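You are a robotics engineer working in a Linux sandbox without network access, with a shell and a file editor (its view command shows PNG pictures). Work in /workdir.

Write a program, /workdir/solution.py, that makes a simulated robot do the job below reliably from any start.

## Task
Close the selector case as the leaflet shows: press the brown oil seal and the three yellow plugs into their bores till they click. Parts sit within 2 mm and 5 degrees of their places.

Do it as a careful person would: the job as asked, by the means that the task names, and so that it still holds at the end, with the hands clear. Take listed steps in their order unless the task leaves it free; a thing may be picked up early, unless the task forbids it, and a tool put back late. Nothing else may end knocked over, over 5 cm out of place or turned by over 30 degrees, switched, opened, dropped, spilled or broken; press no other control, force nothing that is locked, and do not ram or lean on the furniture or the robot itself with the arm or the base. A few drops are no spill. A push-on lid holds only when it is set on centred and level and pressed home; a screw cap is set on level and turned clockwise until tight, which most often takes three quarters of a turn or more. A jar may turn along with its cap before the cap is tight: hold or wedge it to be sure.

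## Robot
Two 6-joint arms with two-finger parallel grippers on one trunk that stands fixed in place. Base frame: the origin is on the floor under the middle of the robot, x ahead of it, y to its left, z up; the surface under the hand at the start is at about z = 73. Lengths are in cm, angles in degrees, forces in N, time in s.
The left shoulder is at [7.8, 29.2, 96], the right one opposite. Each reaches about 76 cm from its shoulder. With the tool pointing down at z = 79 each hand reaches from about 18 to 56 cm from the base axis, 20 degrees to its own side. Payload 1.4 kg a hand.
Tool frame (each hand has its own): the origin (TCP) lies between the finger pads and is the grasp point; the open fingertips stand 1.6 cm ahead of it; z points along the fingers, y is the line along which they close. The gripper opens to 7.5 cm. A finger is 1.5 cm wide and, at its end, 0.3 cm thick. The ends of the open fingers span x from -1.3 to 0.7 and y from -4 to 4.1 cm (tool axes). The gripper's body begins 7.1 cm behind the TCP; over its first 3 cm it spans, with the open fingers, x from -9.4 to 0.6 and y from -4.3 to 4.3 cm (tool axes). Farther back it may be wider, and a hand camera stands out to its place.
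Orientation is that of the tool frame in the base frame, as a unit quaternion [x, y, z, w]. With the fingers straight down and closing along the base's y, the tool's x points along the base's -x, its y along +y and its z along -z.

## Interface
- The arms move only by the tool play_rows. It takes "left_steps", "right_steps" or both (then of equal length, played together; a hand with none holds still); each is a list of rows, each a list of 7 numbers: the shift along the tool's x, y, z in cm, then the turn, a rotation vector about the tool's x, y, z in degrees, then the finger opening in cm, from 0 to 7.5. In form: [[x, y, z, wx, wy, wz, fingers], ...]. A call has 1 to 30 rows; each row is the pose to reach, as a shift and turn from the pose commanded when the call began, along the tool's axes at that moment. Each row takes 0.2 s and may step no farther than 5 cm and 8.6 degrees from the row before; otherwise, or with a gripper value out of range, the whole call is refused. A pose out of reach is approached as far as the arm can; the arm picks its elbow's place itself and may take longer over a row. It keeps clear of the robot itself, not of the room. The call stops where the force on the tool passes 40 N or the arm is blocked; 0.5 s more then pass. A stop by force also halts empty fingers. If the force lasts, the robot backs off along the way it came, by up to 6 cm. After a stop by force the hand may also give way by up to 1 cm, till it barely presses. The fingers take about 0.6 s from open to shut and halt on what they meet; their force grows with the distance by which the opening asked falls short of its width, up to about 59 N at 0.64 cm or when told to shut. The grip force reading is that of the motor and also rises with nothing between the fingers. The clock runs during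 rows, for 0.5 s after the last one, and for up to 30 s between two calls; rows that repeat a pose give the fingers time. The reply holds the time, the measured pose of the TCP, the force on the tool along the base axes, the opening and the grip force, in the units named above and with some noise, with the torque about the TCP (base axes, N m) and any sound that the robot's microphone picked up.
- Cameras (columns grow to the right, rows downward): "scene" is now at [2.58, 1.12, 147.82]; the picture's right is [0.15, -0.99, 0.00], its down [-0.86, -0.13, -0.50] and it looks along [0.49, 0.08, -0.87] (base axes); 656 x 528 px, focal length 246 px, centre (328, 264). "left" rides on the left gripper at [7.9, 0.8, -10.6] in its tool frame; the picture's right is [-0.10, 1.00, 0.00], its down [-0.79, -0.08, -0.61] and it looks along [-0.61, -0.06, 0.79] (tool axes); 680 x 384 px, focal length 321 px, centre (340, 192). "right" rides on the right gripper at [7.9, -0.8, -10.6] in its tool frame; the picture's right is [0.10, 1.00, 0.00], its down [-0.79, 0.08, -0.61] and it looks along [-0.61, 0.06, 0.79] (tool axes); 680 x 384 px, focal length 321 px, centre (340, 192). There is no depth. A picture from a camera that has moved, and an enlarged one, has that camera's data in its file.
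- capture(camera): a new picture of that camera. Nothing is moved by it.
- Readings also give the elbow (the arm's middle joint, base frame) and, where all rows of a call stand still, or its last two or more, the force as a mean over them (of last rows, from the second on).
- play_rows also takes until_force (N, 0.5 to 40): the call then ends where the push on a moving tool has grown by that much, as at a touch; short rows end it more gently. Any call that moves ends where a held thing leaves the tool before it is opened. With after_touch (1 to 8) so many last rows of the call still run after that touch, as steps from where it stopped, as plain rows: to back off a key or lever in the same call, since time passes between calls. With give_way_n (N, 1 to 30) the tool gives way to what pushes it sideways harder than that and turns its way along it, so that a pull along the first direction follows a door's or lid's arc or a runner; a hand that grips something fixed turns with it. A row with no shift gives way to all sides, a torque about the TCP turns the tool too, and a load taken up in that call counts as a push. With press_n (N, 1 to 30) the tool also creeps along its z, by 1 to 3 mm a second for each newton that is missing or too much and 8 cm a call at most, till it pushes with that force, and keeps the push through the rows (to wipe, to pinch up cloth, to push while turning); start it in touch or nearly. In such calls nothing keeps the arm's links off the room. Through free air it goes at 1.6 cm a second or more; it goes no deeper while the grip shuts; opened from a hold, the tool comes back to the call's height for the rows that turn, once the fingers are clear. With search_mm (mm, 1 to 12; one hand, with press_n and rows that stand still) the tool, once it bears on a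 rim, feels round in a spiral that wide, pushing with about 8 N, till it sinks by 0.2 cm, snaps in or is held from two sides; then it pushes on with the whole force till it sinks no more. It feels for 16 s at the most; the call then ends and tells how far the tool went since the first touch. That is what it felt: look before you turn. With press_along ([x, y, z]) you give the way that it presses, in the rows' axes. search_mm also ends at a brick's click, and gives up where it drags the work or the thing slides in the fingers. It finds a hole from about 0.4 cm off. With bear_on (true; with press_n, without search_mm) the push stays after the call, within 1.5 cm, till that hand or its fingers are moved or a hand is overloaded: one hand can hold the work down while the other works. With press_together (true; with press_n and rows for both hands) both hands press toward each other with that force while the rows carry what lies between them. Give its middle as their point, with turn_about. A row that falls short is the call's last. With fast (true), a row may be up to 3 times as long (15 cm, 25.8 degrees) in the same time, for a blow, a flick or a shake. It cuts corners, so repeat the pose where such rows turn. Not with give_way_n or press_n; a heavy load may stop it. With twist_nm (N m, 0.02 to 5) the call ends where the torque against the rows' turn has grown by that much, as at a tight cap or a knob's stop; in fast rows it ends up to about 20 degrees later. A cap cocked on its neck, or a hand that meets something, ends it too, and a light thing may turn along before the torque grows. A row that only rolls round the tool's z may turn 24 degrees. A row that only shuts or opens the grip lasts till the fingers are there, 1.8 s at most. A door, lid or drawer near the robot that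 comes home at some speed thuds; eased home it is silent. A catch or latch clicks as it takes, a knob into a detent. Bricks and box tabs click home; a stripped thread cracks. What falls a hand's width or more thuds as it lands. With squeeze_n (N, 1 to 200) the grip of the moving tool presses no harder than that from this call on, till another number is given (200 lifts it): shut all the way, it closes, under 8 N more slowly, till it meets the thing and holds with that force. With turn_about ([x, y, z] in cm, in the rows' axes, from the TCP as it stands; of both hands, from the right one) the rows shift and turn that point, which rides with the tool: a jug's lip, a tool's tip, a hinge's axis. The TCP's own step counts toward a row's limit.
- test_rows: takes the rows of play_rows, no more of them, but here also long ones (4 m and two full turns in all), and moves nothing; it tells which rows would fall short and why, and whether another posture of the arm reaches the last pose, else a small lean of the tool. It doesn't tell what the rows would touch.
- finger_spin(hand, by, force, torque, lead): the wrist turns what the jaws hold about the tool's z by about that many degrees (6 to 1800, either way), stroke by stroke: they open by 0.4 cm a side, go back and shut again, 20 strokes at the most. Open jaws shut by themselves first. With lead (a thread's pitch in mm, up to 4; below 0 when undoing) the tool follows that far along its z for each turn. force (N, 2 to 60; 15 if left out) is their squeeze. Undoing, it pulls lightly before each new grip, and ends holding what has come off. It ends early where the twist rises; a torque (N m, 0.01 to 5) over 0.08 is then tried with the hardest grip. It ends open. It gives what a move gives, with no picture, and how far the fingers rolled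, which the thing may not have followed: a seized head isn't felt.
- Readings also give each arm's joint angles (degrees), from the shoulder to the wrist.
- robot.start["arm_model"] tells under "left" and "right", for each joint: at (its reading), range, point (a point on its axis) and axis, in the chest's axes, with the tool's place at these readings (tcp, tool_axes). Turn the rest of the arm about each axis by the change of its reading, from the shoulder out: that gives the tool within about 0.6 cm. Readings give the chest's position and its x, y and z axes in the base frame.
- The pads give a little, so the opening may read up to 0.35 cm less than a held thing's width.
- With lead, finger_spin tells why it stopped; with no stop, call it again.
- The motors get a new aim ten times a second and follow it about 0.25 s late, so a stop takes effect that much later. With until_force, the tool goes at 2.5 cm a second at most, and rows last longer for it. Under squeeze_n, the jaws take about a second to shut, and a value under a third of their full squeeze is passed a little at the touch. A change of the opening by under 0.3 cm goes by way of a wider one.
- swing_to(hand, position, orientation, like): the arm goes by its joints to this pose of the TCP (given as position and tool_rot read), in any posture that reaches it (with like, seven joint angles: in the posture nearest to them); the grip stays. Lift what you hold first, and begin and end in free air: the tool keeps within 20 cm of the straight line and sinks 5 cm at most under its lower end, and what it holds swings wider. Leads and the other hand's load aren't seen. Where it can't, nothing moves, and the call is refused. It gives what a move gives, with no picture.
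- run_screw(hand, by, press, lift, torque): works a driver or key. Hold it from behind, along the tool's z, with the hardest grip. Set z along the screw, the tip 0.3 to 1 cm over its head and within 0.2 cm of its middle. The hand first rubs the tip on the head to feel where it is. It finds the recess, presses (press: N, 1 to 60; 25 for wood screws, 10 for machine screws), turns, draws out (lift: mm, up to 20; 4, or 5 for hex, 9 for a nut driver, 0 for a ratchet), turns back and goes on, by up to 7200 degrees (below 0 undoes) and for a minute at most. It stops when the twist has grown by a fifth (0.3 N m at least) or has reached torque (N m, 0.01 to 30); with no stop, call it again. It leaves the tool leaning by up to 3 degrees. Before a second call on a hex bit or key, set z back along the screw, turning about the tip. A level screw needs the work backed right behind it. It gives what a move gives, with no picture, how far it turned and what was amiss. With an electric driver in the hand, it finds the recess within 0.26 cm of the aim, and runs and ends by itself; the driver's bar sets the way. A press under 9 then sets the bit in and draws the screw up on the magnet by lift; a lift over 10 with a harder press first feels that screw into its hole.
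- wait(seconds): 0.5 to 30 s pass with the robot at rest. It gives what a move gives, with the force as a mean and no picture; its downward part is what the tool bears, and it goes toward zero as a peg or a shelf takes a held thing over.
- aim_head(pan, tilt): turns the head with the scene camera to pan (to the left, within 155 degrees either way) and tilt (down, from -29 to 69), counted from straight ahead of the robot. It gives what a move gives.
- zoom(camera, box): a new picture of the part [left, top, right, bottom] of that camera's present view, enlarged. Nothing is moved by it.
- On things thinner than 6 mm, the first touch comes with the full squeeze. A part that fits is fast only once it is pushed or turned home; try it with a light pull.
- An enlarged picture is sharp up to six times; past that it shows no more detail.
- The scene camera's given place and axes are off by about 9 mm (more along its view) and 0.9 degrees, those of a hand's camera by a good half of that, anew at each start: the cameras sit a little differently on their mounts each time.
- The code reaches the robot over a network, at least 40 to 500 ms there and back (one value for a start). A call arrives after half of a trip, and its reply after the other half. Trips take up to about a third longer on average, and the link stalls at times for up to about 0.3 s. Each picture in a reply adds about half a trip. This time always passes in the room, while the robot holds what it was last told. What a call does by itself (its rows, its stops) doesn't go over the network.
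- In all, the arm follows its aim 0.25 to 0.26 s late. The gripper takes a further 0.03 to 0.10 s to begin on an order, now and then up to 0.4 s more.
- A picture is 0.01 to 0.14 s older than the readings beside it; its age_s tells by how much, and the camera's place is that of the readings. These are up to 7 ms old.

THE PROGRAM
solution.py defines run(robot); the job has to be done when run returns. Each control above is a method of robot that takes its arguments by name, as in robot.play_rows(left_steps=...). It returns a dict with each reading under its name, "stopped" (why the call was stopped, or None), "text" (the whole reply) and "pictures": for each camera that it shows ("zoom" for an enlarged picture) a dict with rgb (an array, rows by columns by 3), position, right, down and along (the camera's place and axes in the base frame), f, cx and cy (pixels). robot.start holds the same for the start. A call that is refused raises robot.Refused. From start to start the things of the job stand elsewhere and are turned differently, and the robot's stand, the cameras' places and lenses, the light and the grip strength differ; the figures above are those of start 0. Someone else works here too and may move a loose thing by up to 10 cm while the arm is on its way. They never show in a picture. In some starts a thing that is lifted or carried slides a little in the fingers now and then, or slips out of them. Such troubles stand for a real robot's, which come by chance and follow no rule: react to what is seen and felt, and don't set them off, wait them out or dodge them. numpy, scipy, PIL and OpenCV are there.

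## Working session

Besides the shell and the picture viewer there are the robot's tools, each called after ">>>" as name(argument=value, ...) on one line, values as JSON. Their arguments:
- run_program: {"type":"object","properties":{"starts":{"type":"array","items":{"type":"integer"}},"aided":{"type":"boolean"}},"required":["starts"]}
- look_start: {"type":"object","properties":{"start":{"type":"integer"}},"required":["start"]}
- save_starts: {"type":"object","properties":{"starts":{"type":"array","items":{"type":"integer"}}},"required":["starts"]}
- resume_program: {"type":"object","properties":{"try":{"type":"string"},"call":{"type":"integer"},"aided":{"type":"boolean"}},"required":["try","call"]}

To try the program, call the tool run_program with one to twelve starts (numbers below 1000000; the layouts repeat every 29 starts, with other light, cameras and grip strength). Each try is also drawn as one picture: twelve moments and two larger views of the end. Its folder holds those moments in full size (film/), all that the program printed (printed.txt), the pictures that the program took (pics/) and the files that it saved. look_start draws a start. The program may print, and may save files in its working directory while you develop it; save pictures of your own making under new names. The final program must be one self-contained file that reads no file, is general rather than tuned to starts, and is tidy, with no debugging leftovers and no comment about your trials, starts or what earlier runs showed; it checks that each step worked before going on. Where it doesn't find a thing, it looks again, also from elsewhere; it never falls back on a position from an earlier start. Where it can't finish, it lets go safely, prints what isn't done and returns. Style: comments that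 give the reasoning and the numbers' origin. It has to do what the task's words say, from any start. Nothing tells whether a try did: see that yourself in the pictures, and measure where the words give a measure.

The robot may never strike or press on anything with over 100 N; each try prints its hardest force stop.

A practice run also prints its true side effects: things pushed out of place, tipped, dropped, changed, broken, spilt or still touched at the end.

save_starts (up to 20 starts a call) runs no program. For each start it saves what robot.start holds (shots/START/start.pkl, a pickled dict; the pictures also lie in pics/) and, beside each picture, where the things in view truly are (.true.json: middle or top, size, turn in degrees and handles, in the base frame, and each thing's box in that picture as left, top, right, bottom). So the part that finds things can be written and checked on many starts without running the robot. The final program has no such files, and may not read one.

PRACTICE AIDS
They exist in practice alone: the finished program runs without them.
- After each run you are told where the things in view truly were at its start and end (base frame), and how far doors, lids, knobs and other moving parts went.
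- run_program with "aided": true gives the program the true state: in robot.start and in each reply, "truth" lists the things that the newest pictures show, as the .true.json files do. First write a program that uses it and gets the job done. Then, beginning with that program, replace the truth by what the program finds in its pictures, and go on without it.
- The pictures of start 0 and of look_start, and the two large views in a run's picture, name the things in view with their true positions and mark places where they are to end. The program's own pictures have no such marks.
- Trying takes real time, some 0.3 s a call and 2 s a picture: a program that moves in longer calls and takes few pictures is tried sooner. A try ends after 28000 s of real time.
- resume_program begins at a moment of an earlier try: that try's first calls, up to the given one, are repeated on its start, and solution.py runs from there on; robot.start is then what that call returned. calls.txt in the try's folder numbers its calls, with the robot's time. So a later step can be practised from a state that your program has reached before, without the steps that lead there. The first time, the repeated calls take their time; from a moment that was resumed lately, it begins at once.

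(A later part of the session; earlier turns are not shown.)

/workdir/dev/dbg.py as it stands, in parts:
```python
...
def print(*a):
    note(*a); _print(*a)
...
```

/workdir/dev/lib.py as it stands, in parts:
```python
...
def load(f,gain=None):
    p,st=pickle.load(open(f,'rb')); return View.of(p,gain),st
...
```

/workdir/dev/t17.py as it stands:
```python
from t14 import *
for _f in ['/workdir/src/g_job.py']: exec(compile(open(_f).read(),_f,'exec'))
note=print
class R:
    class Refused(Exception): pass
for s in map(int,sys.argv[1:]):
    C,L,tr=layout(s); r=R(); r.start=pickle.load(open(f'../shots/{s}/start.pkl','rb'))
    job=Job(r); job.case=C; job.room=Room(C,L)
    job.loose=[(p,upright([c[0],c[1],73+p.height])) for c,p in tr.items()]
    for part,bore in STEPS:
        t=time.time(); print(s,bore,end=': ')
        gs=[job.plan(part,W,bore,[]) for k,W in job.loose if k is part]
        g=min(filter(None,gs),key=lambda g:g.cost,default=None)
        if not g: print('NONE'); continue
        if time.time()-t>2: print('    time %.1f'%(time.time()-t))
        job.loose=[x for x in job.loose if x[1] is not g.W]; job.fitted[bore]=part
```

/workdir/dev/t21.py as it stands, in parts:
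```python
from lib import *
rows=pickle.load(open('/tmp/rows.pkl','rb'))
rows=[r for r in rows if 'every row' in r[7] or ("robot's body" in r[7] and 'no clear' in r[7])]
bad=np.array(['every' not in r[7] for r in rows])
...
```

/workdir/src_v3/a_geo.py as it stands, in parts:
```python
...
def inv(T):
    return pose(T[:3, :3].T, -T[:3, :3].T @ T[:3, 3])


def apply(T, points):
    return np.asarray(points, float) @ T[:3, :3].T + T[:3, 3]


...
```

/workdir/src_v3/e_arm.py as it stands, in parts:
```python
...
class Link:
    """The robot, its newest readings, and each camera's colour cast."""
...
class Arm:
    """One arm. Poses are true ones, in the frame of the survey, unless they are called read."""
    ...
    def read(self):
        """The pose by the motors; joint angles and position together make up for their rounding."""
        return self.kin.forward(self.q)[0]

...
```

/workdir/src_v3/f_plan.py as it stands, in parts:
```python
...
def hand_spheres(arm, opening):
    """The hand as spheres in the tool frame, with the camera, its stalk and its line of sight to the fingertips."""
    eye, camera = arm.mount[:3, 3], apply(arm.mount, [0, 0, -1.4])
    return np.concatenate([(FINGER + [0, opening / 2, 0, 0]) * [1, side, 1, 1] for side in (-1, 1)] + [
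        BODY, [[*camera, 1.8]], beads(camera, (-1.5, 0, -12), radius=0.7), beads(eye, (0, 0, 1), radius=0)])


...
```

View /workdir/pics/z.png

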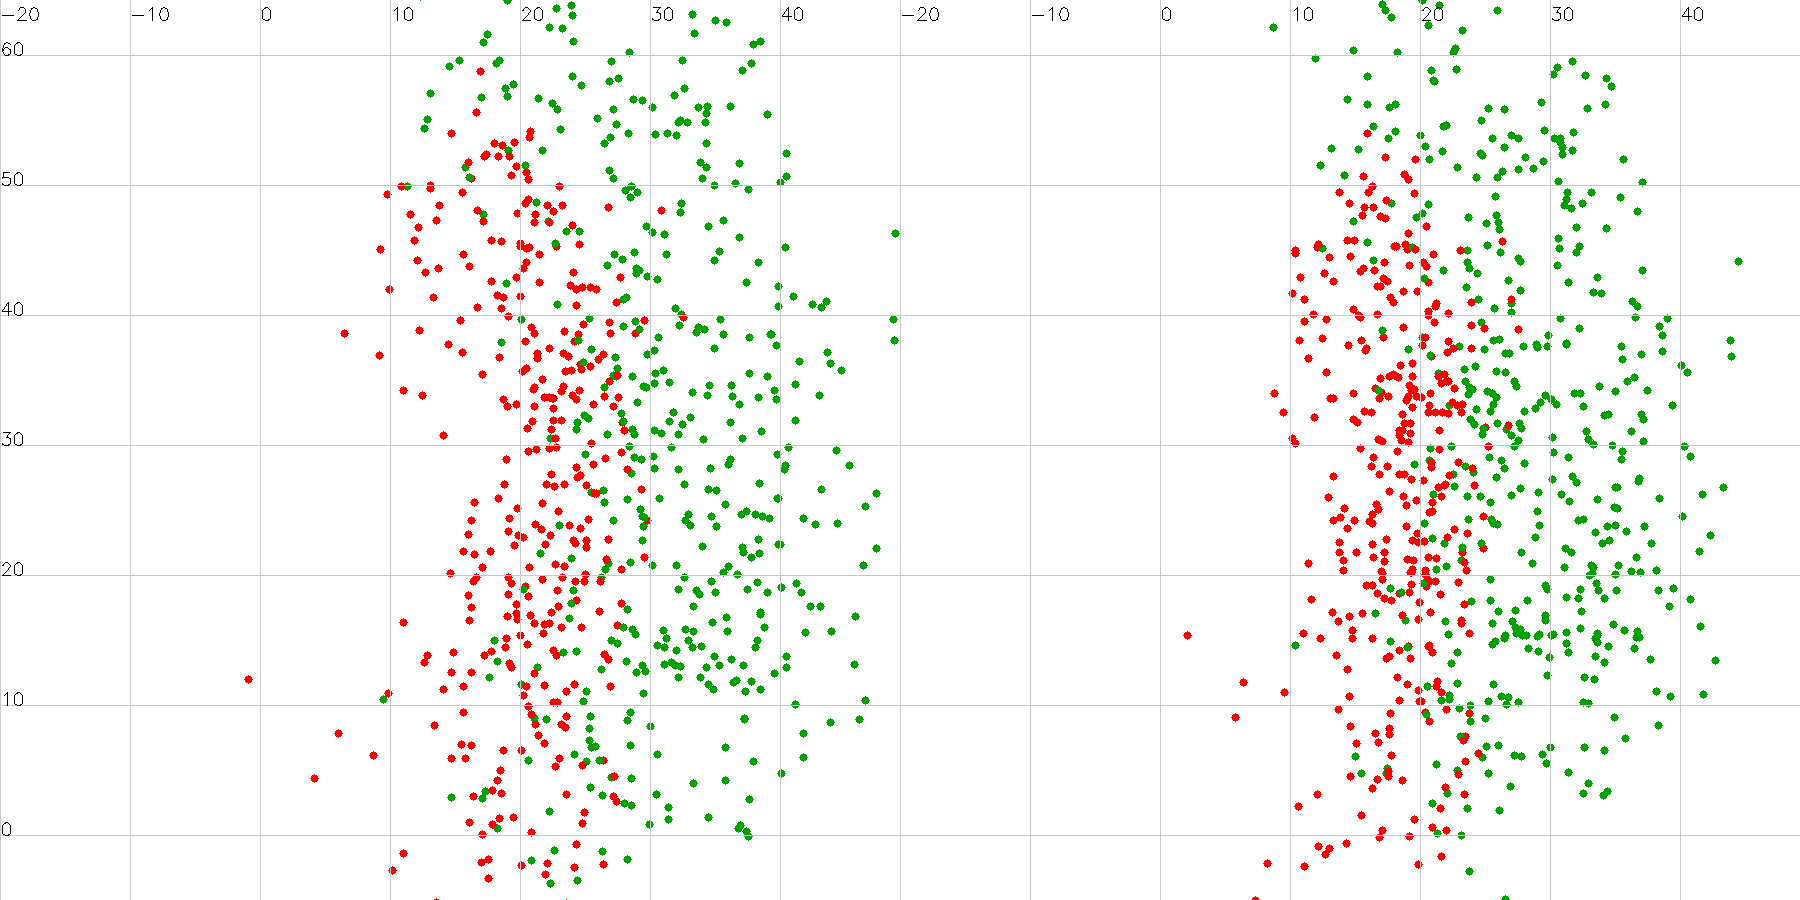

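```bash
cd /workdir/dev; cat > t22.py <<'E'
from lib import *
from scipy.optimize import minimize
rows=pickle.load(open('/tmp/rows.pkl','rb'))
rows=[r for r in rows if 'every row' in r[7] or ("robot's body" in r[7] and 'no clear' in r[7])]
bad=np.array(['every' not in r[7] for r in rows])
class R: pass
r=R(); r.start=pickle.load(open('../shots/13/start.pkl','rb')); link=Link(r); arms={s:Arm(link,s) for s in ('left','right')}
S=np.array([np.c_[apply(r[1],hand_spheres(arms[r[0]],4.5)[:,:3]),hand_spheres(arms[r[0]],4.5)[:,3]] for r in rows])
W=np.array([r[8][3:6] for r in rows])
print('wrist in tool',[apply(inv(r[1]),r[8][3:]) for r in rows[:2]])
def gap(S,X,Y,Z0,Z1):
    low,high=np.array([-8,-Y,Z0]),np.array([X,Y,Z1])
    out=np.maximum(low-S[...,:3],S[...,:3]-high)
    return (np.linalg.norm(np.maximum(out,0),axis=-1)+np.minimum(out.max(-1),0)-S[...,3]).min(1)
def rep(g):
    print('blocked',np.percentile(g[bad],[50,90,98,100]),'free',np.percentile(g[~bad],[0,2,10,50]), 'min errors',min(((g<t)!=bad).sum() for t in np.arange(-3,8,.1)))
rep(gap(S,15,41,86,100))
from scipy.optimize import differential_evolution
def model(p):
    X,Y,Z0,Z1,r5,r4,r3=p
    S2=np.concatenate([S,np.dstack([W,np.tile([r3,r4,r5],(len(W),1))])],1)
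    return gap(S2,X,Y,Z0,Z1)
def loss(p):
    g=model(p[:7])-p[7]; return np.logaddexp(0,np.where(bad,g,-g)*2).sum()
res=minimize(loss,[15,41,86,100,3,3,3,2],method='Nelder-Mead',options=dict(maxfev=1500)); print(res.x,res.fun); rep(model(res.x[:7]))
E
time python t22.py
```

```text
wrist in tool [array([[ -1.84,  -0.63, -23.54],
       [ -5.35,  -3.84, -16.63],
       [ -4.4 ,  -0.01, -13.09]]), array([[ -5.4 ,  -0.49, -23.95],
       [ -6.14,   3.54, -16.63],
       [ -4.4 ,  -0.  , -13.1 ]])]
blocked [-3.33  0.82  2.85  5.  ] free [-7.65 -6.1  -1.6   6.38] min errors 126
[16.56 44.53 77.84 85.56  2.47  1.89  4.6   0.75] 100.47177531381635
blocked [-1.88  0.24  1.19  3.51] free [-2.35  0.11  1.44  6.74] min errors 29
real	0m20.418s
user	0m16.460s
sys	0m3.878s
```

```bash
cd /workdir/dev; python - <<'E'
src=open('t22.py').read().split("from scipy.optimize import differential_evolution")[0]
exec(src)
def model(p):
    return np.minimum(gap(S,p[0],p[1],p[2],p[3]),gap(S,p[4],p[5],p[3],100))
def loss(p):
    g=model(p[:6])-p[6]; return np.logaddexp(0,np.where(bad,g,-g)*2).sum()
res=minimize(loss,[16,44,78,86,13,38,1],method='Nelder-Mead',options=dict(maxfev=1200)); print(res.x,res.fun); g=model(res.x[:6]); rep(g)
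for k in np.argsort(-np.where(bad,g,-9))[:10]: print(g[k].round(1),rows[k][0],rows[k][1][:3,3],rows[k][2],np.round(rows[k][3:7]),rows[k][7][60:130])
E
```

```text
wrist in tool [array([[ -1.84,  -0.63, -23.54],
       [ -5.35,  -3.84, -16.63],
       [ -4.4 ,  -0.01, -13.09]]), array([[ -5.4 ,  -0.49, -23.95],
       [ -6.14,   3.54, -16.63],
       [ -4.4 ,  -0.  , -13.1 ]])]
blocked [-3.33  0.82  2.85  5.  ] free [-7.65 -6.1  -1.6   6.38] min errors 126
[ 16.22  44.47  83.87  84.88 -17.61  85.99   1.43] 96.73410909724652
blocked [-0.5   0.83  1.92  4.13] free [-0.42  0.63  2.08  7.22] min errors 30
4.1 left [21.1  37.4  88.55] [-26.11 -24.06 144.27  46.14  90.18   0.77] [17. 26.  1. 14.]  the robot's body; short by 8.5 cm and 18.0 degrees; no clear posture 
2.7 right [ 20.66 -36.76  87.21] [-27.11 -10.85 139.46  50.08  90.21   9.13] [ 16. -25. -11.   1.] t the robot's body; short by 9.5 cm and 26.0 degrees; no clear posture
2.4 right [ 19.42 -32.92  88.79] [ 10.85 -30.43 148.57  62.12  93.53 -85.75] [ 14. -12. 109.  -4.] t the robot's body; short by 2.2 cm and 4.0 degrees; no clear posture 
2.2 left [16.98 25.29 88.75] [ 43.73 -37.47 150.63  66.91  89.26 -95.17] [  12.  -23. -116.    1.]  the robot's body; short by 5.2 cm and 32.0 degrees; no clear posture 
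2.2 right [ 18.33 -58.15  76.98] [-60.91  16.76 158.89 -38.72 103.8   14.32] [ 32. -67. -14.  45.] t the robot's body; short by 9.5 cm and 16.0 degrees; no clear posture
2.2 right [ 20.27 -34.25  86.53] [-12.37 -35.89 155.2   42.39 101.69  31.5 ] [ 15. -17. -29.  22.] t the robot's body; short by 10.2 cm and 30.0 degrees; no clear postur
1.9 right [ 16.5  -38.25  88.37] [ -6.97 -36.56 153.31  61.22 128.51  86.73] [ 14. -40. -54.  39.] t the robot's body; short by 2.7 cm and 9.0 degrees; no clear posture 
1.9 left [18.51 31.42 88.49] [  -9.59  -28.24  146.3    69.92   74.51 -117.68] [  13.    6. -113.   17.]  the robot's body; short by 2.8 cm and 8.0 degrees; no clear posture r
1.8 left [19.18 30.72 88.2 ] [  0.65 -33.34 149.2   58.39 106.94  70.95] [13.  3. 68. 18.]  the robot's body; short by 2.2 cm and 9.0 degrees; no clear posture r
1.7 left [24.62 23.46 84.81] [ 50.03   6.6  139.98  45.64 113.03 -61.03] [ 20. -18. -95. -26.]  the robot's body; short by 0.6 cm and 3.0 degrees; no clear posture r
```

```bash
cd /workdir; sed -n '/== wide/,/== narrow/p' runs/026_start15/log.txt | grep -v truth | cut -c1-170 | head -70; echo; sed -n '/== wide/,/== narrow/p' runs/026_start30/log.txt | grep -v truth | cut -c1-170 | head -50
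```

```text
== wide plug wide t=109
scene 43 wide plug 0.90 0.19 [71.04 24.81 74.46] in case [-28.   16.4  -5.8]
scene 46 narrow plug 0.95 0.09 [ 46.46 -18.39  74.5 ] in case [14.83 -8.5  -5.8 ]
scene 48 narrow plug 0.94 0.11 [37.26 -1.86 74.63] in case [ -1.75 -17.45  -5.8 ]
plan left h -5 lean 38 aside 0.0 direct cost 5.1 gap 7.9 elbow 32
  part 49 0.89 0.14 [71.01 24.04 74.47] [-0.59 -0.05] in tool [ 2.13 -1.56 15.31] [-29.08   0.2  -49.37]
  part 50 0.90 0.12 [71.26 24.   74.32] [-0.16 -0.15] in tool [1.08 0.04 2.69] [-35.81  -0.08 -44.73]
  grasp err [-0.22 -0.04  1.79] F [ 0.9 -0.2  3.1] elbow 32
  part 51 0.95 0.17 [71.58 23.97 74.32] [-0.44 -0.16] in tool [-0.33 -0.05  1.28] [-34.89   0.1  -45.45]
  grasp err [-0.41  0.05 -0.16] F [-0.3  0.9  3.5] elbow 25
  part 52 0.91 0.19 [71.95 23.92 74.33] [-0.48 -0.15] in tool [-1.01 -0.07  1.09] [-34.51   0.12 -45.73]
  grasp err [-0.83  0.08 -0.73] F [-4.2  1.8  2.3] elbow 22
TROUBLE a pose is out of reach
scene 53 wide plug 0.90 0.19 [71.05 24.82 74.44] in case [-28.    16.41  -5.8 ]
scene 56 narrow plug 0.96 0.10 [ 46.5  -18.41  74.44] in case [14.83 -8.5  -5.8 ]
scene 58 narrow plug 0.94 0.11 [37.25 -1.86 74.66] in case [ -1.75 -17.45  -5.8 ]
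plan left h -5 lean 38 aside 0.0 direct cost 6.1 gap 7.9 elbow 32
  part 59 0.88 0.17 [71.06 23.99 74.46] [-0.54  0.  ] in tool [ 1.64 -1.5  15.03] [-28.68   0.16 -49.6 ]
  part 60 0.89 0.12 [71.31 24.   74.33] [-0.05 -0.23] in tool [1.63 0.02 2.87] [-36.29  -0.23 -44.34]
  grasp err [ 0.07 -0.02  2.28] F [1.5 1.4 2.6] elbow 29
  part 61 0.89 0.18 [71.85 23.94 74.36] [-0.44 -0.12] in tool [-1.08 -0.02  1.12] [-34.21  -0.1  -45.96]
  grasp err [-0.9   0.03 -0.73] F [-1.3  1.   2.6] elbow 22
TROUBLE a pose is out of reach
scene 62 wide plug 0.90 0.20 [71.02 24.81 74.47] in case [-28.   16.4  -5.8]
scene 65 narrow plug 0.95 0.10 [ 46.48 -18.4   74.47] in case [14.83 -8.5  -5.8 ]
scene 67 narrow plug 0.94 0.12 [37.26 -1.86 74.64] in case [ -1.75 -17.45  -5.8 ]
plan left h 10 lean 46 aside 0.0  cost 6.5 gap 7.8 elbow 55
  part 68 0.89 0.17 [71.01 24.47 74.46] [-0.62 -1.2 ] in tool [ 1.17 -0.44 15.69] [-28.42  -2.01 -49.71]
  part 69 0.97 0.15 [71.21 24.09 74.22] [-0.54 -0.95] in tool [ 1.82 -0.28  2.47] [-41.62  -0.03 -39.38]
  grasp err [0.27 0.25 2.13] F [-1.6  1.4  2.7] elbow 53
  part 70 0.77 0.25 [71.34 24.07 74.25] [-0.44 -1.02] in tool [-0.84 -0.12  1.14] [-40.42   0.44 -40.61]
  grasp err [-0.56  0.13 -0.68] F [-13.5   2.4   3.9] elbow 53
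  part 71 0.82 0.29 [71.36 24.07 74.25] [-0.47 -0.98] in tool [-0.7  -0.17  1.11] [-40.51   0.3  -40.52]
  grasp err [-0.43  0.17 -0.61] F [-14.7   2.4   4. ] elbow 52
  part 72 0.85 0.20 [71.32 24.04 74.24] [-0.62 -0.93] in tool [-0.03 -0.04  1.18] [-41.03   0.09 -39.99]
  grasp err [-0.03  0.04 -0.1 ] F [-11.7   2.6   4.3] elbow 52
  width 3.22 53.0
  part 73 0.72 0.20 [71.35 24.1  74.26] [-0.65 -1.19] in tool [ 0.01 -0.    1.12] [-41.1   -0.12 -39.92]
  part 74 0.89 0.20 [71.11 24.14 87.07] [ 0.88 -1.31] in tool [ 0.04 -0.    1.08] [-41.27  -0.09 -39.75]
scene 76 narrow plug 0.95 0.09 [ 46.48 -18.4   74.48] in case [14.83 -8.5  -5.8 ]
scene 77 wide plug 0.94 0.12 [40.93  7.94 74.76] in case [-11.51 -13.62  -5.8 ]
scene 80 narrow plug 0.94 0.10 [37.26 -1.86 74.63] in case [ -1.75 -17.45  -5.8 ]
plan right h 47 lean 26 aside 0.0 direct cost 0.5 gap 3.1 elbow 82
  fingers 0.84
  case 81 1.00 0.13 shift [ 0.69 -0.27 -0.33] twist [-1.41  4.14  4.17] elbow 72
  case 82 1.00 0.12 shift [ 0.69 -0.27 -0.33] twist [-1.41  4.17  4.17] elbow 72
  part 83 0.93 0.15 [41.15  8.63 75.2 ] [-0.48 -0.58] in tool [-1.19 -0.12 13.15] [-22.22   1.27 -52.8 ]
  part 84 0.93 0.17 [40.76  8.91 75.19] [-0.13 -0.46] in tool [0.94 0.31 2.29] [-25.41   0.16 -51.35]
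  grasp err [ 0.12 -0.32  1.43] F [ 1.  -0.9  2.8] elbow 87
  part 85 0.89 0.16 [40.79  8.91 75.19] [-0.17 -0.44] in tool [ 0.23 -0.02  1.05] [-25.26   0.02 -51.42]
  grasp err [0.04 0.02 0.01] F [ 1.  -0.3  3.5] elbow 88
  width 3.24 52.7
  part 86 0.77 0.18 [40.79  8.91 75.19] [-0.08 -0.37] in tool [ 0.22 -0.02  1.04] [-25.37   0.02 -51.37]
  part 87 0.35 0.90 [40.83  8.71 87.27] [0.89 0.95] in tool [ 0.16 -0.01  1.13] [-25.37   0.17 -51.37]
WARN part 87 0.35
  part 88 0.77 0.17 [40.77  8.63 87.33] [0.89 0.77] in tool [ 0.22 -0.01  1.03] [-25.25   0.05 -51.43]
  part 89 0.63 0.44 [53.2  -4.19 89.78] [-1.74 -0.98] in tool [ 0.17 -0.01  1.12] [-25.33   0.06 -51.39]
  case 90 0.94 0.12 shift [ 0.87 -0.58 -0.65] twist [-1.39  3.99  4.35] elbow 77
  part 91 0.81 0.23 [52.91 -4.64 83.25] [ 0.13 -0.31] in tool [ 0.2  -0.01  1.07] [-25.35  -0.   -51.38]
  offset [ 0.1  -0.26  1.05] tilt 0.3 clicks 1 F [0.0, -0.7, -1.6] [0.9, 0.2, 2.7]
  case 92 0.89 0.11 shift [ 0.9  -0.6  -0.65] twist [-1.42  3.99  4.31] elbow 78
  part 93 0.83 0.16 [52.82 -4.35 82.69] [-0.21 -0.16] in tool [ 0.21 -0.02  1.06] [-25.31  -0.03 -51.4 ]
  offset [0.03 0.02 0.49] tilt 0.3 clicks 0 F [-0.9, -0.8, -1.0] [1.4, 0.2, 3.3]
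 press 7
  !! 201 play_rows None ['heard: snap']
  case 94 0.90 0.09 shift [ 0.76 -0.57 -0.64] twist [-1.34  4.31  4.29] elbow 78
  part 95 0.82 0.16 [52.79 -4.37 81.53] [-0.15 -0.03] in tool [-2.66  0.02  3.44] [-18.52  -0.13 -54.22]
  offset [-0.01  0.   -0.67] tilt 0.1 clicks 1 F [-0.5, -0.6, -1.1] [8.1, 5.2, -1.3]
== narrow plug far t=292

== wide plug wide t=113
scene 32 wide plug 0.94 0.22 [66.8  -8.63 74.26] in case [ 3.29 12.99 -5.8 ]
scene 35 narrow plug 0.94 0.18 [ 54.17 -25.92  74.29] in case [20.41  0.36 -5.8 ]
scene 37 narrow plug 0.94 0.15 [40.42 -9.38 74.42] in case [  3.91 -13.17  -5.8 ]
plan right h 35 lean 38 aside 1.4 direct cost 7.7 gap 2.1 elbow 31
  fingers 0.84
  case 38 1.00 0.18 shift [-0.59 -0.97  0.45] twist [ 1.52 -1.22  2.74] elbow 80
  case 39 0.99 0.17 shift [-0.59 -0.97  0.45] twist [ 1.52 -1.23  2.72] elbow 80
  part 40 0.95 0.18 [66.42 -8.01 74.76] [-0.58 -1.21] in tool [-1.14  0.78 15.72] [-26.96  -1.18 -50.54]
TROUBLE a pose is out of reach
scene 41 wide plug 0.94 0.22 [66.79 -8.63 74.28] in case [ 3.29 12.99 -5.8 ]
scene 44 narrow plug 0.94 0.18 [ 54.15 -25.91  74.31] in case [20.41  0.36 -5.8 ]
scene 46 narrow plug 0.94 0.16 [40.42 -9.38 74.42] in case [  3.91 -13.17  -5.8 ]
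plan right h 40 lean 42 aside 0.0  cost 13.4 gap 1.4 elbow 35
  part 47 0.94 0.18 [66.41 -7.96 74.88] [-0.6  -1.57] in tool [-0.67  0.49 15.77] [-27.23  -1.46 -50.39]
  part 48 0.85 0.17 [66.6  -8.26 74.61] [-0.88 -1.07] in tool [ 1.61 -0.48  2.54] [-38.62   0.5  -42.32]
  grasp err [0.16 0.44 2.03] F [-1.3 -1.2  3.3] elbow 38
  part 49 0.94 0.19 [66.63 -8.26 74.61] [-0.58 -1.03] in tool [-0.32 -0.11  1.13] [-38.1    0.16 -42.79]
  grasp err [-0.25  0.12 -0.32] F [-2.7 -1.2  3.5] elbow 37
  part 50 0.95 0.20 [66.6  -8.27 74.6 ] [-0.51 -1.06] in tool [ 0.33 -0.    1.21] [-38.65  -0.06 -42.3 ]
  grasp err [0.16 0.   0.17] F [ 2.  -0.4  2.6] elbow 36
  part 51 0.96 0.23 [66.65 -8.25 74.63] [-0.56 -1.03] in tool [-0.4  -0.16  0.97] [-37.95   0.3  -42.92]
  grasp err [-0.2   0.16 -0.48] F [-2.7 -1.5  2.7] elbow 35
  part 52 0.95 0.22 [66.61 -8.27 74.62] [-0.51 -1.06] in tool [0.21 0.01 1.22] [-38.33  -0.13 -42.59]
  grasp err [ 0.07 -0.01  0.11] F [ 1.4 -0.2  2.2] elbow 35
  width 3.21 55.0
  part 53 0.87 0.25 [66.79 -8.2  74.59] [-0.91 -0.95] in tool [ 0.21 -0.01  1.18] [-38.44   0.12 -42.49]
  part 54 0.81 0.26 [64.39 -9.16 87.82] [-0.77 -1.03] in tool [ 0.19 -0.01  1.2 ] [-38.47   0.16 -42.46]
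scene 56 narrow plug 0.94 0.18 [ 54.16 -25.91  74.3 ] in case [20.41  0.36 -5.8 ]
scene 58 narrow plug 0.94 0.16 [40.43 -9.38 74.39] in case [  3.91 -13.17  -5.8 ]
scene 59 wide plug 0.91 0.17 [35.21 -1.77 74.66] in case [ -3.69 -18.21  -5.8 ]
plan right h 59 lean 26 aside 0.0 direct cost 0.9 gap 4.5 elbow 112
  part 61 0.92 0.19 [35.3  -1.31 74.8 ] [ 0.19 -1.66] in tool [-0.13  0.57 14.43] [-23.12  -1.42 -52.41]
  part 62 0.88 0.16 [35.33 -1.42 74.72] [ 0.12 -1.44] in tool [ 0.9  -0.09  2.46] [-24.93   0.43 -51.59]
  grasp err [0.01 0.04 1.56] F [ 1.  -0.2  3.8] elbow 111
  part 63 0.86 0.17 [35.34 -1.43 74.69] [ 0.05 -1.4 ] in tool [-0.02 -0.01  0.98] [-24.79   0.07 -51.65]
  grasp err [-0.14  0.02 -0.17] F [ 0.4 -0.6  3.2] elbow 112
  part 64 0.86 0.18 [35.35 -1.45 74.7 ] [ 0.12 -1.38] in tool [ 0.3  -0.    1.08] [-25.42   0.14 -51.35]
  grasp err [0.09 0.   0.06] F [ 2.8 -0.1  2.6] elbow 112
  width 3.22 55.0
  part 65 0.77 0.16 [35.35 -1.46 74.69] [ 0.07 -1.17] in tool [ 0.29 -0.01  1.04] [-25.63   0.11 -51.24]
  part 66 0.77 0.20 [35.34 -1.57 87.89] [ 1.1  -0.36] in tool [ 0.28 -0.01  1.04] [-25.71   0.09 -51.2 ]
  part 67 0.80 0.20 [51.82 -6.32 89.41] [-1.16 -1.24] in tool [ 0.26 -0.01  1.09] [-25.65   0.02 -51.23]
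  case 68 0.98 0.13 shift [-0.52 -1.14  0.48] twist [ 1.6  -1.15  3.05] elbow 71
  part 69 0.76 0.19 [51.76 -6.36 83.93] [-0.21 -0.33] in tool [ 0.24 -0.01  1.12] [-25.63   0.06 -51.24]
  offset [ 0.24 -0.05  1.73] tilt 0.4 clicks 1 F [0.4, -0.6, -0.1] [1.3, -0.4, 2.3]
  case 70 0.96 0.19 shift [-0.51 -1.12  0.49] twist [ 1.67 -1.31  2.98] elbow 73
  part 71 0.84 0.16 [51.44 -6.24 82.71] [-0.33  0.25] in tool [ 0.29 -0.01  1.04] [-25.7    0.07 -51.21]
  offset [-0.07  0.04  0.51] tilt 0.4 clicks 0 F [0.1, -0.7, 0.1] [-0.2, -0.6, 3.3]
  case 72 0.98 0.15 shift [-0.53 -1.11  0.49] twist [ 1.57 -1.26  2.97] elbow 72
```

```bash
cd /workdir/dev; time python t17.py $(seq 0 19) 2>&1 | cut -c1-120
```

```text
0 seal: plan left h -39 lean 26 aside 0.0 direct cost 0.4 gap 6.7 elbow 132
0 wide: plan left h -12 lean 26 aside 0.0 direct cost 0.5 gap 3.6 elbow 104
0 far: plan right h 16 lean 30 aside 0.0 direct cost 0.9 gap 3.9 elbow 103
plan right h 42 lean 30 aside 0.0 direct cost 0.9 gap 6.2 elbow 118
0 near: plan right h 16 lean 26 aside 0.0 direct cost 0.5 gap 3.9 elbow 97
1 seal: plan left h -21 lean 30 aside 0.0 direct cost 0.8 gap 4.1 elbow 122
1 wide: plan right h 41 lean 42 aside 0.0  cost 11.7 gap 1.4 elbow 42
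    time 2.1
1 far: plan right h 7 lean 26 aside 0.0 direct cost 0.5 gap 6.2 elbow 94
plan right h 33 lean 26 aside 0.0 direct cost 0.4 gap 3.2 elbow 116
1 near: plan right h 7 lean 26 aside 0.0 direct cost 0.5 gap 6.2 elbow 94
2 seal: plan left h -12 lean 34 aside 0.0 direct cost 1.3 gap 3.3 elbow 114
2 wide: plan left h -37 lean 34 aside 0.0 direct cost 1.4 gap 2.0 elbow 103
2 far: plan right h 37 lean 38 aside 0.0 direct cost 2.9 gap 2.1 elbow 69
plan right h 45 lean 38 aside 0.0 direct cost 2.4 gap 8.4 elbow 110
    time 8.3
2 near: plan right h 37 lean 34 aside 0.0 direct cost 1.7 gap 2.0 elbow 60
3 seal: plan left h -13 lean 26 aside 0.0 direct cost 0.4 gap 4.2 elbow 119
3 wide: plan left h -10 lean 26 aside 0.0 direct cost 0.5 gap 5.4 elbow 98
3 far: plan right h 57 lean 50 aside 0.0  cost 19.5 gap 0.3 elbow 40
plan right h 49 lean 30 aside 0.0 direct cost 0.8 gap 7.3 elbow 122
    time 3.8
3 near: plan right h 57 lean 50 aside 0.0  cost 19.5 gap 0.3 elbow 40
    time 2.9
4 seal: plan left h -35 lean 30 aside 0.0 direct cost 0.8 gap 6.4 elbow 130
4 wide: plan left h -14 lean 34 aside 0.0 direct cost 1.5 gap 4.3 elbow 58
4 far: plan right h 1 lean 26 aside 0.0 direct cost 0.5 gap 9.6 elbow 92
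plan right h 14 lean 26 aside 0.0 direct cost 0.4 gap 3.7 elbow 124
4 near: plan right h 1 lean 26 aside 0.0 direct cost 0.5 gap 10.7 elbow 92
5 seal: plan right h 26 lean 26 aside 0.0 direct cost 0.3 gap 6.0 elbow 138
5 wide: plan right h 70 lean 26 aside 0.0 direct cost 2.2 gap 2.5 elbow 163
    time 3.4
5 far: plan right h -23 lean 6 aside 0.0 direct cost 5.0 gap 1.6 elbow 85
plan right h 20 lean 26 aside 0.0 direct cost 1.5 gap 2.3 elbow 82
5 near: plan right h -23 lean 6 aside 0.0 direct cost 5.0 gap 1.6 elbow 85
6 seal: plan right h 37 lean 26 aside 0.0 direct cost 0.4 gap 6.9 elbow 126
6 wide: plan left h -18 lean 38 aside 0.0 direct cost 1.7 gap 8.1 elbow 111
    time 2.6
6 far: plan right h -5 lean 26 aside 0.0 direct cost 0.5 gap 6.0 elbow 100
plan right h 6 lean 26 aside 0.0 direct cost 1.2 gap 1.9 elbow 84
6 near: plan right h 6 lean 26 aside 0.0 direct cost 1.2 gap 1.9 elbow 84
7 seal: plan left h -11 lean 26 aside 0.0 direct cost 0.7 gap 10.0 elbow 127
7 wide: plan left h -13 lean 34 aside 0.0 direct cost 1.7 gap 5.0 elbow 56
7 far: plan right h 11 lean 26 aside 0.0 direct cost 0.5 gap 2.3 elbow 87
plan right h -1 lean 26 aside 0.0 direct cost 0.5 gap 6.9 elbow 98
7 near: plan right h 11 lean 26 aside 0.0 direct cost 0.5 gap 2.3 elbow 87
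8 seal: plan left h -48 lean 26 aside 0.0 direct cost 0.5 gap 2.8 elbow 93
8 wide: plan left h -21 lean 26 aside 0.0 direct cost 0.3 gap 7.7 elbow 134
8 far: plan right h 42 lean 30 aside 0.0 direct cost 1.8 gap 2.1 elbow 86
plan right h 30 lean 30 aside 0.0 direct cost 0.8 gap 7.4 elbow 139
8 near: plan right h 42 lean 26 aside 0.0 direct cost 1.3 gap 2.0 elbow 80
9 seal: plan left h -32 lean 26 aside 0.0 direct cost 0.4 gap 4.5 elbow 123
9 wide: plan left h -11 lean 26 aside 0.0 direct cost 0.5 gap 4.6 elbow 103
9 far: plan right h 35 lean 30 aside 0.0 direct cost 0.8 gap 3.1 elbow 118
plan left h -11 lean 38 aside 0.0 direct cost 1.7 gap 3.6 elbow 97
9 near: plan left h -11 lean 30 aside 0.0 direct cost 1.0 gap 3.5 elbow 84
10 seal: plan left h -44 lean 26 aside 0.0 direct cost 0.5 gap 3.0 elbow 97
10 wide: plan left h -18 lean 26 aside 0.0 direct cost 0.3 gap 6.2 elbow 143
10 far: plan right h 44 lean 30 aside 0.0 direct cost 0.8 gap 5.5 elbow 135
plan right h 78 lean 30 aside 0.0 direct cost 2.9 gap 2.1 elbow 67
10 near: plan right h 78 lean 26 aside 0.0 direct cost 2.5 gap 2.0 elbow 63
11 seal: plan left h -6 lean 30 aside 0.0 direct cost 0.9 gap 2.3 elbow 95
11 wide: plan left h -15 lean 34 aside 0.0 direct cost 1.3 gap 4.0 elbow 106
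11 far: plan right h 48 lean 30 aside 0.0 direct cost 1.0 gap 2.2 elbow 60
plan right h 29 lean 26 aside 0.0 direct cost 0.4 gap 6.2 elbow 130
11 near: plan right h 48 lean 30 aside 0.0 direct cost 1.0 gap 2.2 elbow 60
12 seal: plan left h -29 lean 26 aside 0.0 direct cost 0.4 gap 3.6 elbow 123
12 wide: plan left h -35 lean 26 aside 0.0 direct cost 1.1 gap 2.0 elbow 103
12 far: plan right h 8 lean 30 aside 0.0 direct cost 1.0 gap 5.0 elbow 73
plan right h 8 lean 30 aside 0.0 direct cost 0.8 gap 11.0 elbow 118
12 near: plan right h 8 lean 26 aside 0.0 direct cost 0.6 gap 9.1 elbow 64
13 seal: plan left h -22 lean 14 aside 1.1 direct cost 4.1 gap 2.1 elbow 106
13 wide: plan left h 26 lean 22 aside -1.4 direct cost 9.4 gap 0.9 elbow 117
    time 3.7
13 far: plan left h -87 lean 26 aside 0.0 direct cost 4.4 gap 1.7 elbow 163
plan left h 1 lean 26 aside 0.0 direct cost 0.7 gap 2.1 elbow 85
    time 5.6
13 near: plan left h -87 lean 26 aside 0.0 direct cost 4.4 gap 1.7 elbow 163
    time 5.5
14 seal: plan right h 13 lean 26 aside 0.0 direct cost 0.4 gap 3.2 elbow 112
14 wide: plan right h 26 lean 26 aside 0.0 direct cost 0.3 gap 6.1 elbow 136
14 far: plan right h -44 lean 26 aside 0.0 direct cost 0.3 gap 2.3 elbow 141
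plan right h -37 lean 26 aside 0.0 direct cost 0.4 gap 2.3 elbow 121
14 near: plan right h -37 lean 26 aside 0.0 direct cost 0.4 gap 2.3 elbow 121
15 seal: plan left h -15 lean 30 aside 0.0 direct cost 0.8 gap 7.3 elbow 124
15 wide: plan left h -5 lean 38 aside 0.0 direct cost 4.0 gap 7.1 elbow 40
    time 4.9
15 far: plan right h 41 lean 26 aside 0.0 direct cost 1.4 gap 2.0 elbow 115
plan right h 43 lean 26 aside 0.0 direct cost 0.4 gap 7.1 elbow 116
15 near: plan right h 41 lean 26 aside 0.0 direct cost 1.4 gap 2.0 elbow 115
16 seal: plan left h -28 lean 30 aside 0.0 direct cost 0.8 gap 4.4 elbow 123
16 wide: plan right h 39 lean 26 aside 0.0 direct cost 0.4 gap 2.7 elbow 107
16 far: plan right h 10 lean 26 aside 0.0 direct cost 0.5 gap 3.4 elbow 90
plan right h 44 lean 26 aside 0.0 direct cost 0.4 gap 8.5 elbow 120
16 near: plan right h 10 lean 26 aside 0.0 direct cost 0.5 gap 3.4 elbow 90
17 seal: plan right h 23 lean 26 aside 0.0 direct cost 0.3 gap 5.0 elbow 145
17 wide: plan right h 10 lean 26 aside 0.0 direct cost 0.5 gap 4.6 elbow 101
17 far: plan right h -38 lean 26 aside 0.0 direct cost 0.4 gap 2.8 elbow 105
plan right h 10 lean 26 aside 0.0 direct cost 0.6 gap 2.1 elbow 154
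17 near: plan right h 10 lean 26 aside 0.0 direct cost 0.6 gap 2.1 elbow 154
18 seal: plan left h -23 lean 38 aside 0.0 direct cost 4.4 gap 1.7 elbow 57
18 wide: plan left h -22 lean 26 aside 0.0 direct cost 0.4 gap 2.5 elbow 125
18 far: plan left h -28 lean 26 aside 0.0 direct cost 0.5 gap 3.0 elbow 82
plan left h -4 lean 38 aside 0.0 direct cost 4.1 gap 2.9 elbow 44
18 near: plan left h -4 lean 38 aside 0.0 direct cost 4.1 gap 2.9 elbow 44
19 seal: plan left h -32 lean 26 aside 0.0 direct cost 0.4 gap 4.6 elbow 129
19 wide: plan left h -17 lean 26 aside 0.0 direct cost 0.4 gap 3.9 elbow 123
19 far: plan right h 36 lean 30 aside 0.0 direct cost 0.9 gap 4.9 elbow 123
plan right h 14 lean 30 aside 0.0 direct cost 0.9 gap 5.5 elbow 100
19 near: plan right h 14 lean 26 aside 0.0 direct cost 0.5 gap 5.5 elbow 94
real	1m21.564s
user	1m20.431s
sys	0m0.691s
```

```bash
cd /workdir; for d in runs/02[56]_start*; do echo -n "${d##*/}: "; sed -n '/== oil/,/== wide/p' $d/log.txt | sed -n '/press 7/,$p' | grep "offset\|press\|!!" | sed 's/ F .*//; s/  offset//; s/clicks/c/; s/.*heard: //; s/.*stopped in row.*/STOP/' | tr -s ' ' | tr '\n' ' ' | cut -c1-260; echo; done; sed -n '/== oil/,/== wide/p' runs/026_start37/log.txt | sed -n '/press 7/,$p' | head -30 | cut -c1-200
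```

```text
025_start1:  press 7  [ 0.07 -0.07 -0.19] tilt 0.2 c 0  press 16  [ 0.14 -0.09 -0.4 ] tilt 0.9 c 0  [ 0.04 -0.02 -0.49] tilt 0.1 c 0  rim press 16 snap']  [-0.03 0.03 -0.56] tilt 0.1 c 1 

025_start13:  press 7  [ 0.02 0. -0.37] tilt 0.6 c 0  press 16  [ 0.01 0. -0.36] tilt 0.6 c 0  [ 0.02 0.03 -0.47] tilt 0.1 c 0  rim press 16 snap']  [-0. 0.01 -0.58] tilt 0.2 c 1 

025_start14:  press 7  [ 0.05 0.02 -0.43] tilt 0.2 c 0  press 16  [ 0.05 0.02 -0.43] tilt 0.1 c 0  [ 0.05 -0.02 -0.48] tilt 0.0 c 0  rim press 16 snap']  [ 0.04 0. -0.6 ] tilt 0.0 c 1 

025_start15:  press 7  [ 0.08 -0.04 -0.41] tilt 0.5 c 0  press 16  [ 0.1 -0.05 -0.42] tilt 0.7 c 0  [ 0.04 -0.02 -0.49] tilt 0.0 c 0  rim press 16 snap']  [-0.12 0.09 -0.49] tilt 0.1 c 1 

025_start16:  press 7  [ 0.08 -0.03 -0.22] tilt 0.1 c 0  press 16  [ 0.05 -0.02 -0.44] tilt 0.1 c 0  [ 0. 0. -0.47] tilt 0.1 c 0  rim press 16 snap']  [ 0. 0.01 -0.6 ] tilt 0.2 c 1 

025_start17:  press 7  [ 0.05 0.03 -0.37] tilt 0.2 c 0  press 16  [ 0.06 0.03 -0.37] tilt 0.1 c 0  [ 0.08 0.02 -0.49] tilt 0.1 c 0  rim press 16 snap']  [-0.21 0.02 -0.42] tilt 0.0 c 1 

025_start18:  press 7  [ 0.1 -0. -0.59] tilt 0.5 c 0  press 16  [ 0.1 -0. -0.59] tilt 0.6 c 0  [-0.06 0.02 -0.54] tilt 0.0 c 0  rim press 16 snap']  [-0.04 0.02 -0.56] tilt 0.1 c 1 

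025_start19:  press 7  [ 0.03 -0.01 -0.31] tilt 0.1 c 0  press 16  [ 0.05 -0. -0.43] tilt 1.0 c 0  [ 0. 0. -0.47] tilt 0.2 c 0  rim press 16 snap']  [-0.01 0.01 -0.58] tilt 0.2 c 1 

025_start2:  press 7  [ 0.07 -0.03 -0.49] tilt 0.6 c 0  press 16  [ 0.07 -0.03 -0.49] tilt 0.6 c 0  [ 0.04 -0.02 -0.48] tilt 0.1 c 0  rim press 16 snap']  [-0.05 0.04 -0.54] tilt 0.1 c 1 

025_start3:  press 7  [ 0.07 -0.04 -0.49] tilt 0.4 c 0  press 16  [ 0.07 -0.03 -0.48] tilt 0.8 c 0  [ 0.01 0.01 -0.48] tilt 0.2 c 0  rim press 16 snap']  [-0.02 0.03 -0.56] tilt 0.1 c 1 

026_start15:  press 7  [ 0.07 -0.04 -0.48] tilt 0.4 c 0  press 16  [ 0.06 -0.03 -0.48] tilt 0.4 c 0  [ 0.07 -0.03 -0.5 ] tilt 0.1 c 0  rim press 16 snap']  [-0.19 0.13 -0.44] tilt 0.1 c 1 

026_start29:  press 7  [ 0.08 -0.04 -0.2 ] tilt 0.6 c 0  press 16  [ 0.05 -0.01 -0.43] tilt 1.1 c 0  [ 0.01 0.02 -0.45] tilt 0.2 c 0  rim press 16 snap']  [-0.08 0.06 -0.51] tilt 0.1 c 1 

026_start30:  press 7  [ 0.08 -0.06 -0.2 ] tilt 0.6 c 0  press 16  [ 0.04 -0.01 -0.42] tilt 0.9 c 0  [ 0.01 -0. -0.47] tilt 0.1 c 0  rim press 16 snap']  [-0.06 0.05 -0.54] tilt 0.0 c 1 

026_start32:  press 7  [ 0.03 -0.02 -0.53] tilt 0.2 c 0  press 16  [ 0.03 -0.02 -0.53] tilt 0.1 c 0 snap'] pop']  [ 0.01 0.04 -0.47] tilt 0.2 c 0  rim press 16 snap']  [-0.01 0.02 -0.58] tilt 0.1 c 1 

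026_start33:  press 7  [ 0.03 -0.02 -0.42] tilt 0.2 c 0  press 16  [ 0.05 -0.03 -0.43] tilt 0.5 c 0  [-0.02 0.04 -0.48] tilt 0.4 c 0  rim press 16 snap']  [ 0.01 0.01 -0.6 ] tilt 0.2 c 1 

026_start34:  press 7  [ 0.06 0.03 -0.39] tilt 0.0 c 0  press 16  [ 0.02 0.03 -0.36] tilt 0.2 c 0  [ 0.08 0.02 -0.49] tilt 0.2 c 0  rim press 16 snap']  [ 0.04 0. -0.6 ] tilt 0.0 c 1 

026_start35:  press 7  [ 0.11 0.08 -0.26] tilt 0.4 c 0  press 16  [ 0.07 0.05 -0.38] tilt 0.2 c 0  [ 0.08 0.06 -0.51] tilt 0.1 c 0  rim press 16 snap']  [-0.03 -0.01 -0.56] tilt 0.1 c 1 

026_start36:  press 7  [ 0.05 -0.01 -0.46] tilt 0.2 c 0  press 16  [ 0.06 -0.03 -0.47] tilt 0.2 c 0  [ 0.03 -0.01 -0.47] tilt 0.1 c 0  rim press 16 snap']  [ 0.01 0. -0.59] tilt 0.1 c 1 

026_start37:  press 7  [ 0.08 -0.03 -0.2 ] tilt 0.3 c 0  press 16 STOP  [0.02 0.01 1.7 ] tilt 0.3 c 0  [0.02 0.04 0.53] tilt 0.3 c 0  press 7  [ 0.08 -0.03 -0.2 ] tilt 0.2 c 0  press 16  [ 0.06 -0.02 -0.47] tilt 0.4 c 0  [ 0.06 -0.02 -0.49] tilt 0.0 c 0  rim press 16 snap'

026_start38:  press 7  [ 0.05 -0.05 -0.2 ] tilt 0.2 c 0  press 16  [ 0.08 -0.02 -0.44] tilt 0.5 c 0  [ 0.04 -0.01 -0.47] tilt 0.3 c 0  rim press 16 snap']  [-0.08 0.05 -0.52] tilt 0.2 c 1 

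026_start39:  press 7  [ 0.09 -0.05 -0.21] tilt 0.1 c 0  press 16  [ 0.07 -0.03 -0.51] tilt 0.3 c 0  [-0. 0.02 -0.46] tilt 0.3 c 0  rim press 16 snap']  [ 0.01 0. -0.6 ] tilt 0.2 c 1 

026_start42:  press 7  [-0.06 -0.03 -0.42] tilt 0.4 c 0  press 16  [ 0. -0.01 -0.47] tilt 0.1 c 0  [-0.02 0.03 -0.46] tilt 0.1 c 0  rim press 16 snap']  [-0.06 -0.01 -0.54] tilt 0.1 c 1 

 press 7
  case 20 0.88 0.10 shift [ 1.62 -1.07 -0.38] twist [-0.75  3.92  1.47] elbow 76
  part 21 0.64 0.30 [55.29  4.21 81.5 ] [-0.19  0.27] in tool [0.28 0.01 1.13] [-25.16  -0.02 -51.48]
  offset [ 0.08 -0.03 -0.2 ] tilt 0.3 clicks 0 F [-1.4, 0.2, 10.1] [-0.7, 0.8, 0.2]
 press 16
  !! 43 play_rows stopped in row 9 (left hand): the force on the tool passed its limit at 40 N (the readings are from after the stop); the commanded pose is now the measured one ['stopped in row 9 (le
TROUBLE the left arm was stopped: stopped in row 9 (left hand): the force on the tool passed its limit at 40 N (the readings are from after the stop); the commanded pose is now the measured one
    truth oil seal [53.7, 6.2, 80.6] 1 [80.0, 81.3]
    truth wide bore plug [38.2, 17.8, 73.8] 0 [73.0, 74.7]
    truth narrow bore plug [54.9, -14.7, 73.8] 0 [73.0, 74.7]
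    truth narrow bore plug [35.8, -12.9, 73.8] 0 [73.0, 74.7]
scene 23 narrow plug 0.95 0.12 [ 56.27 -16.8   74.31] in case [15.83  1.29 -5.8 ]
scene 24 wide plug 0.95 0.13 [39.83 16.19 74.73] in case [-16.76 -15.49  -5.8 ]
scene 26 oil seal 0.96 0.12 [37.16  0.3  74.21] in case [ -0.82 -17.86  -6.3 ]
scene 28 narrow plug 0.95 0.11 [ 36.91 -14.64  74.63] in case [ 14.11 -17.86  -5.8 ]
plan left h -29 lean 26 aside 0.0 direct cost 0.9 gap 7.4 elbow 120
  part 29 0.66 0.24 [36.89 -0.46 74.21] [0.59 1.12] in tool [ 1.   -0.52 14.75] [-25.13   0.45 -51.49]
  part 30 0.96 0.23 [36.87 -0.45 74.34] [1.07 0.91] in tool [0.92 0.01 2.33] [-25.55  -0.13 -51.28]
  grasp err [0.09 0.03 1.32] F [1.  0.9 3.5] elbow 119
  part 31 0.94 0.25 [36.87 -0.42 74.36] [1.06 0.74] in tool [0.24 0.05 1.05] [-25.22  -0.31 -51.45]
  grasp err [ 0.05 -0.04 -0.13] F [2.2 0.3 4.8] elbow 119
  part 32 0.93 0.25 [36.86 -0.45 74.34] [1.08 0.8 ] in tool [ 0.26 -0.03  1.32] [-25.18  -0.09 -51.47]
  grasp err [-0.04  0.03  0.13] F [1.3 0.4 4.6] elbow 119
  part 33 0.91 0.26 [36.88 -0.44 74.32] [1.13 0.75] in tool [0.18 0.11 1.17] [-25.32  -0.04 -51.4 ]
  grasp err [-0.06 -0.11 -0.04] F [ 0.9 -0.4  3.1] elbow 119
  width 3.86 51.6
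  part 34 0.85 0.24 [36.83 -0.52 74.33] [1.03 0.55] in tool [0.18 0.01 1.16] [-25.35  -0.14 -51.38]
  part 35 0.82 0.20 [36.75 -0.13 87.39] [ 1.9  -0.44] in tool [0.21 0.01 1.12] [-25.24  -0.18 -51.44]
  part 36 0.70 0.27 [55.61  4.71 88.63] [-1.19  0.1 ] in tool [0.16 0.   1.18] [-25.25  -0.19 -51.43]
  case 37 0.95 0.10 shift [ 1.62 -1.1  -0.49] twist [-0.74  3.93  1.46] elbow 74
```

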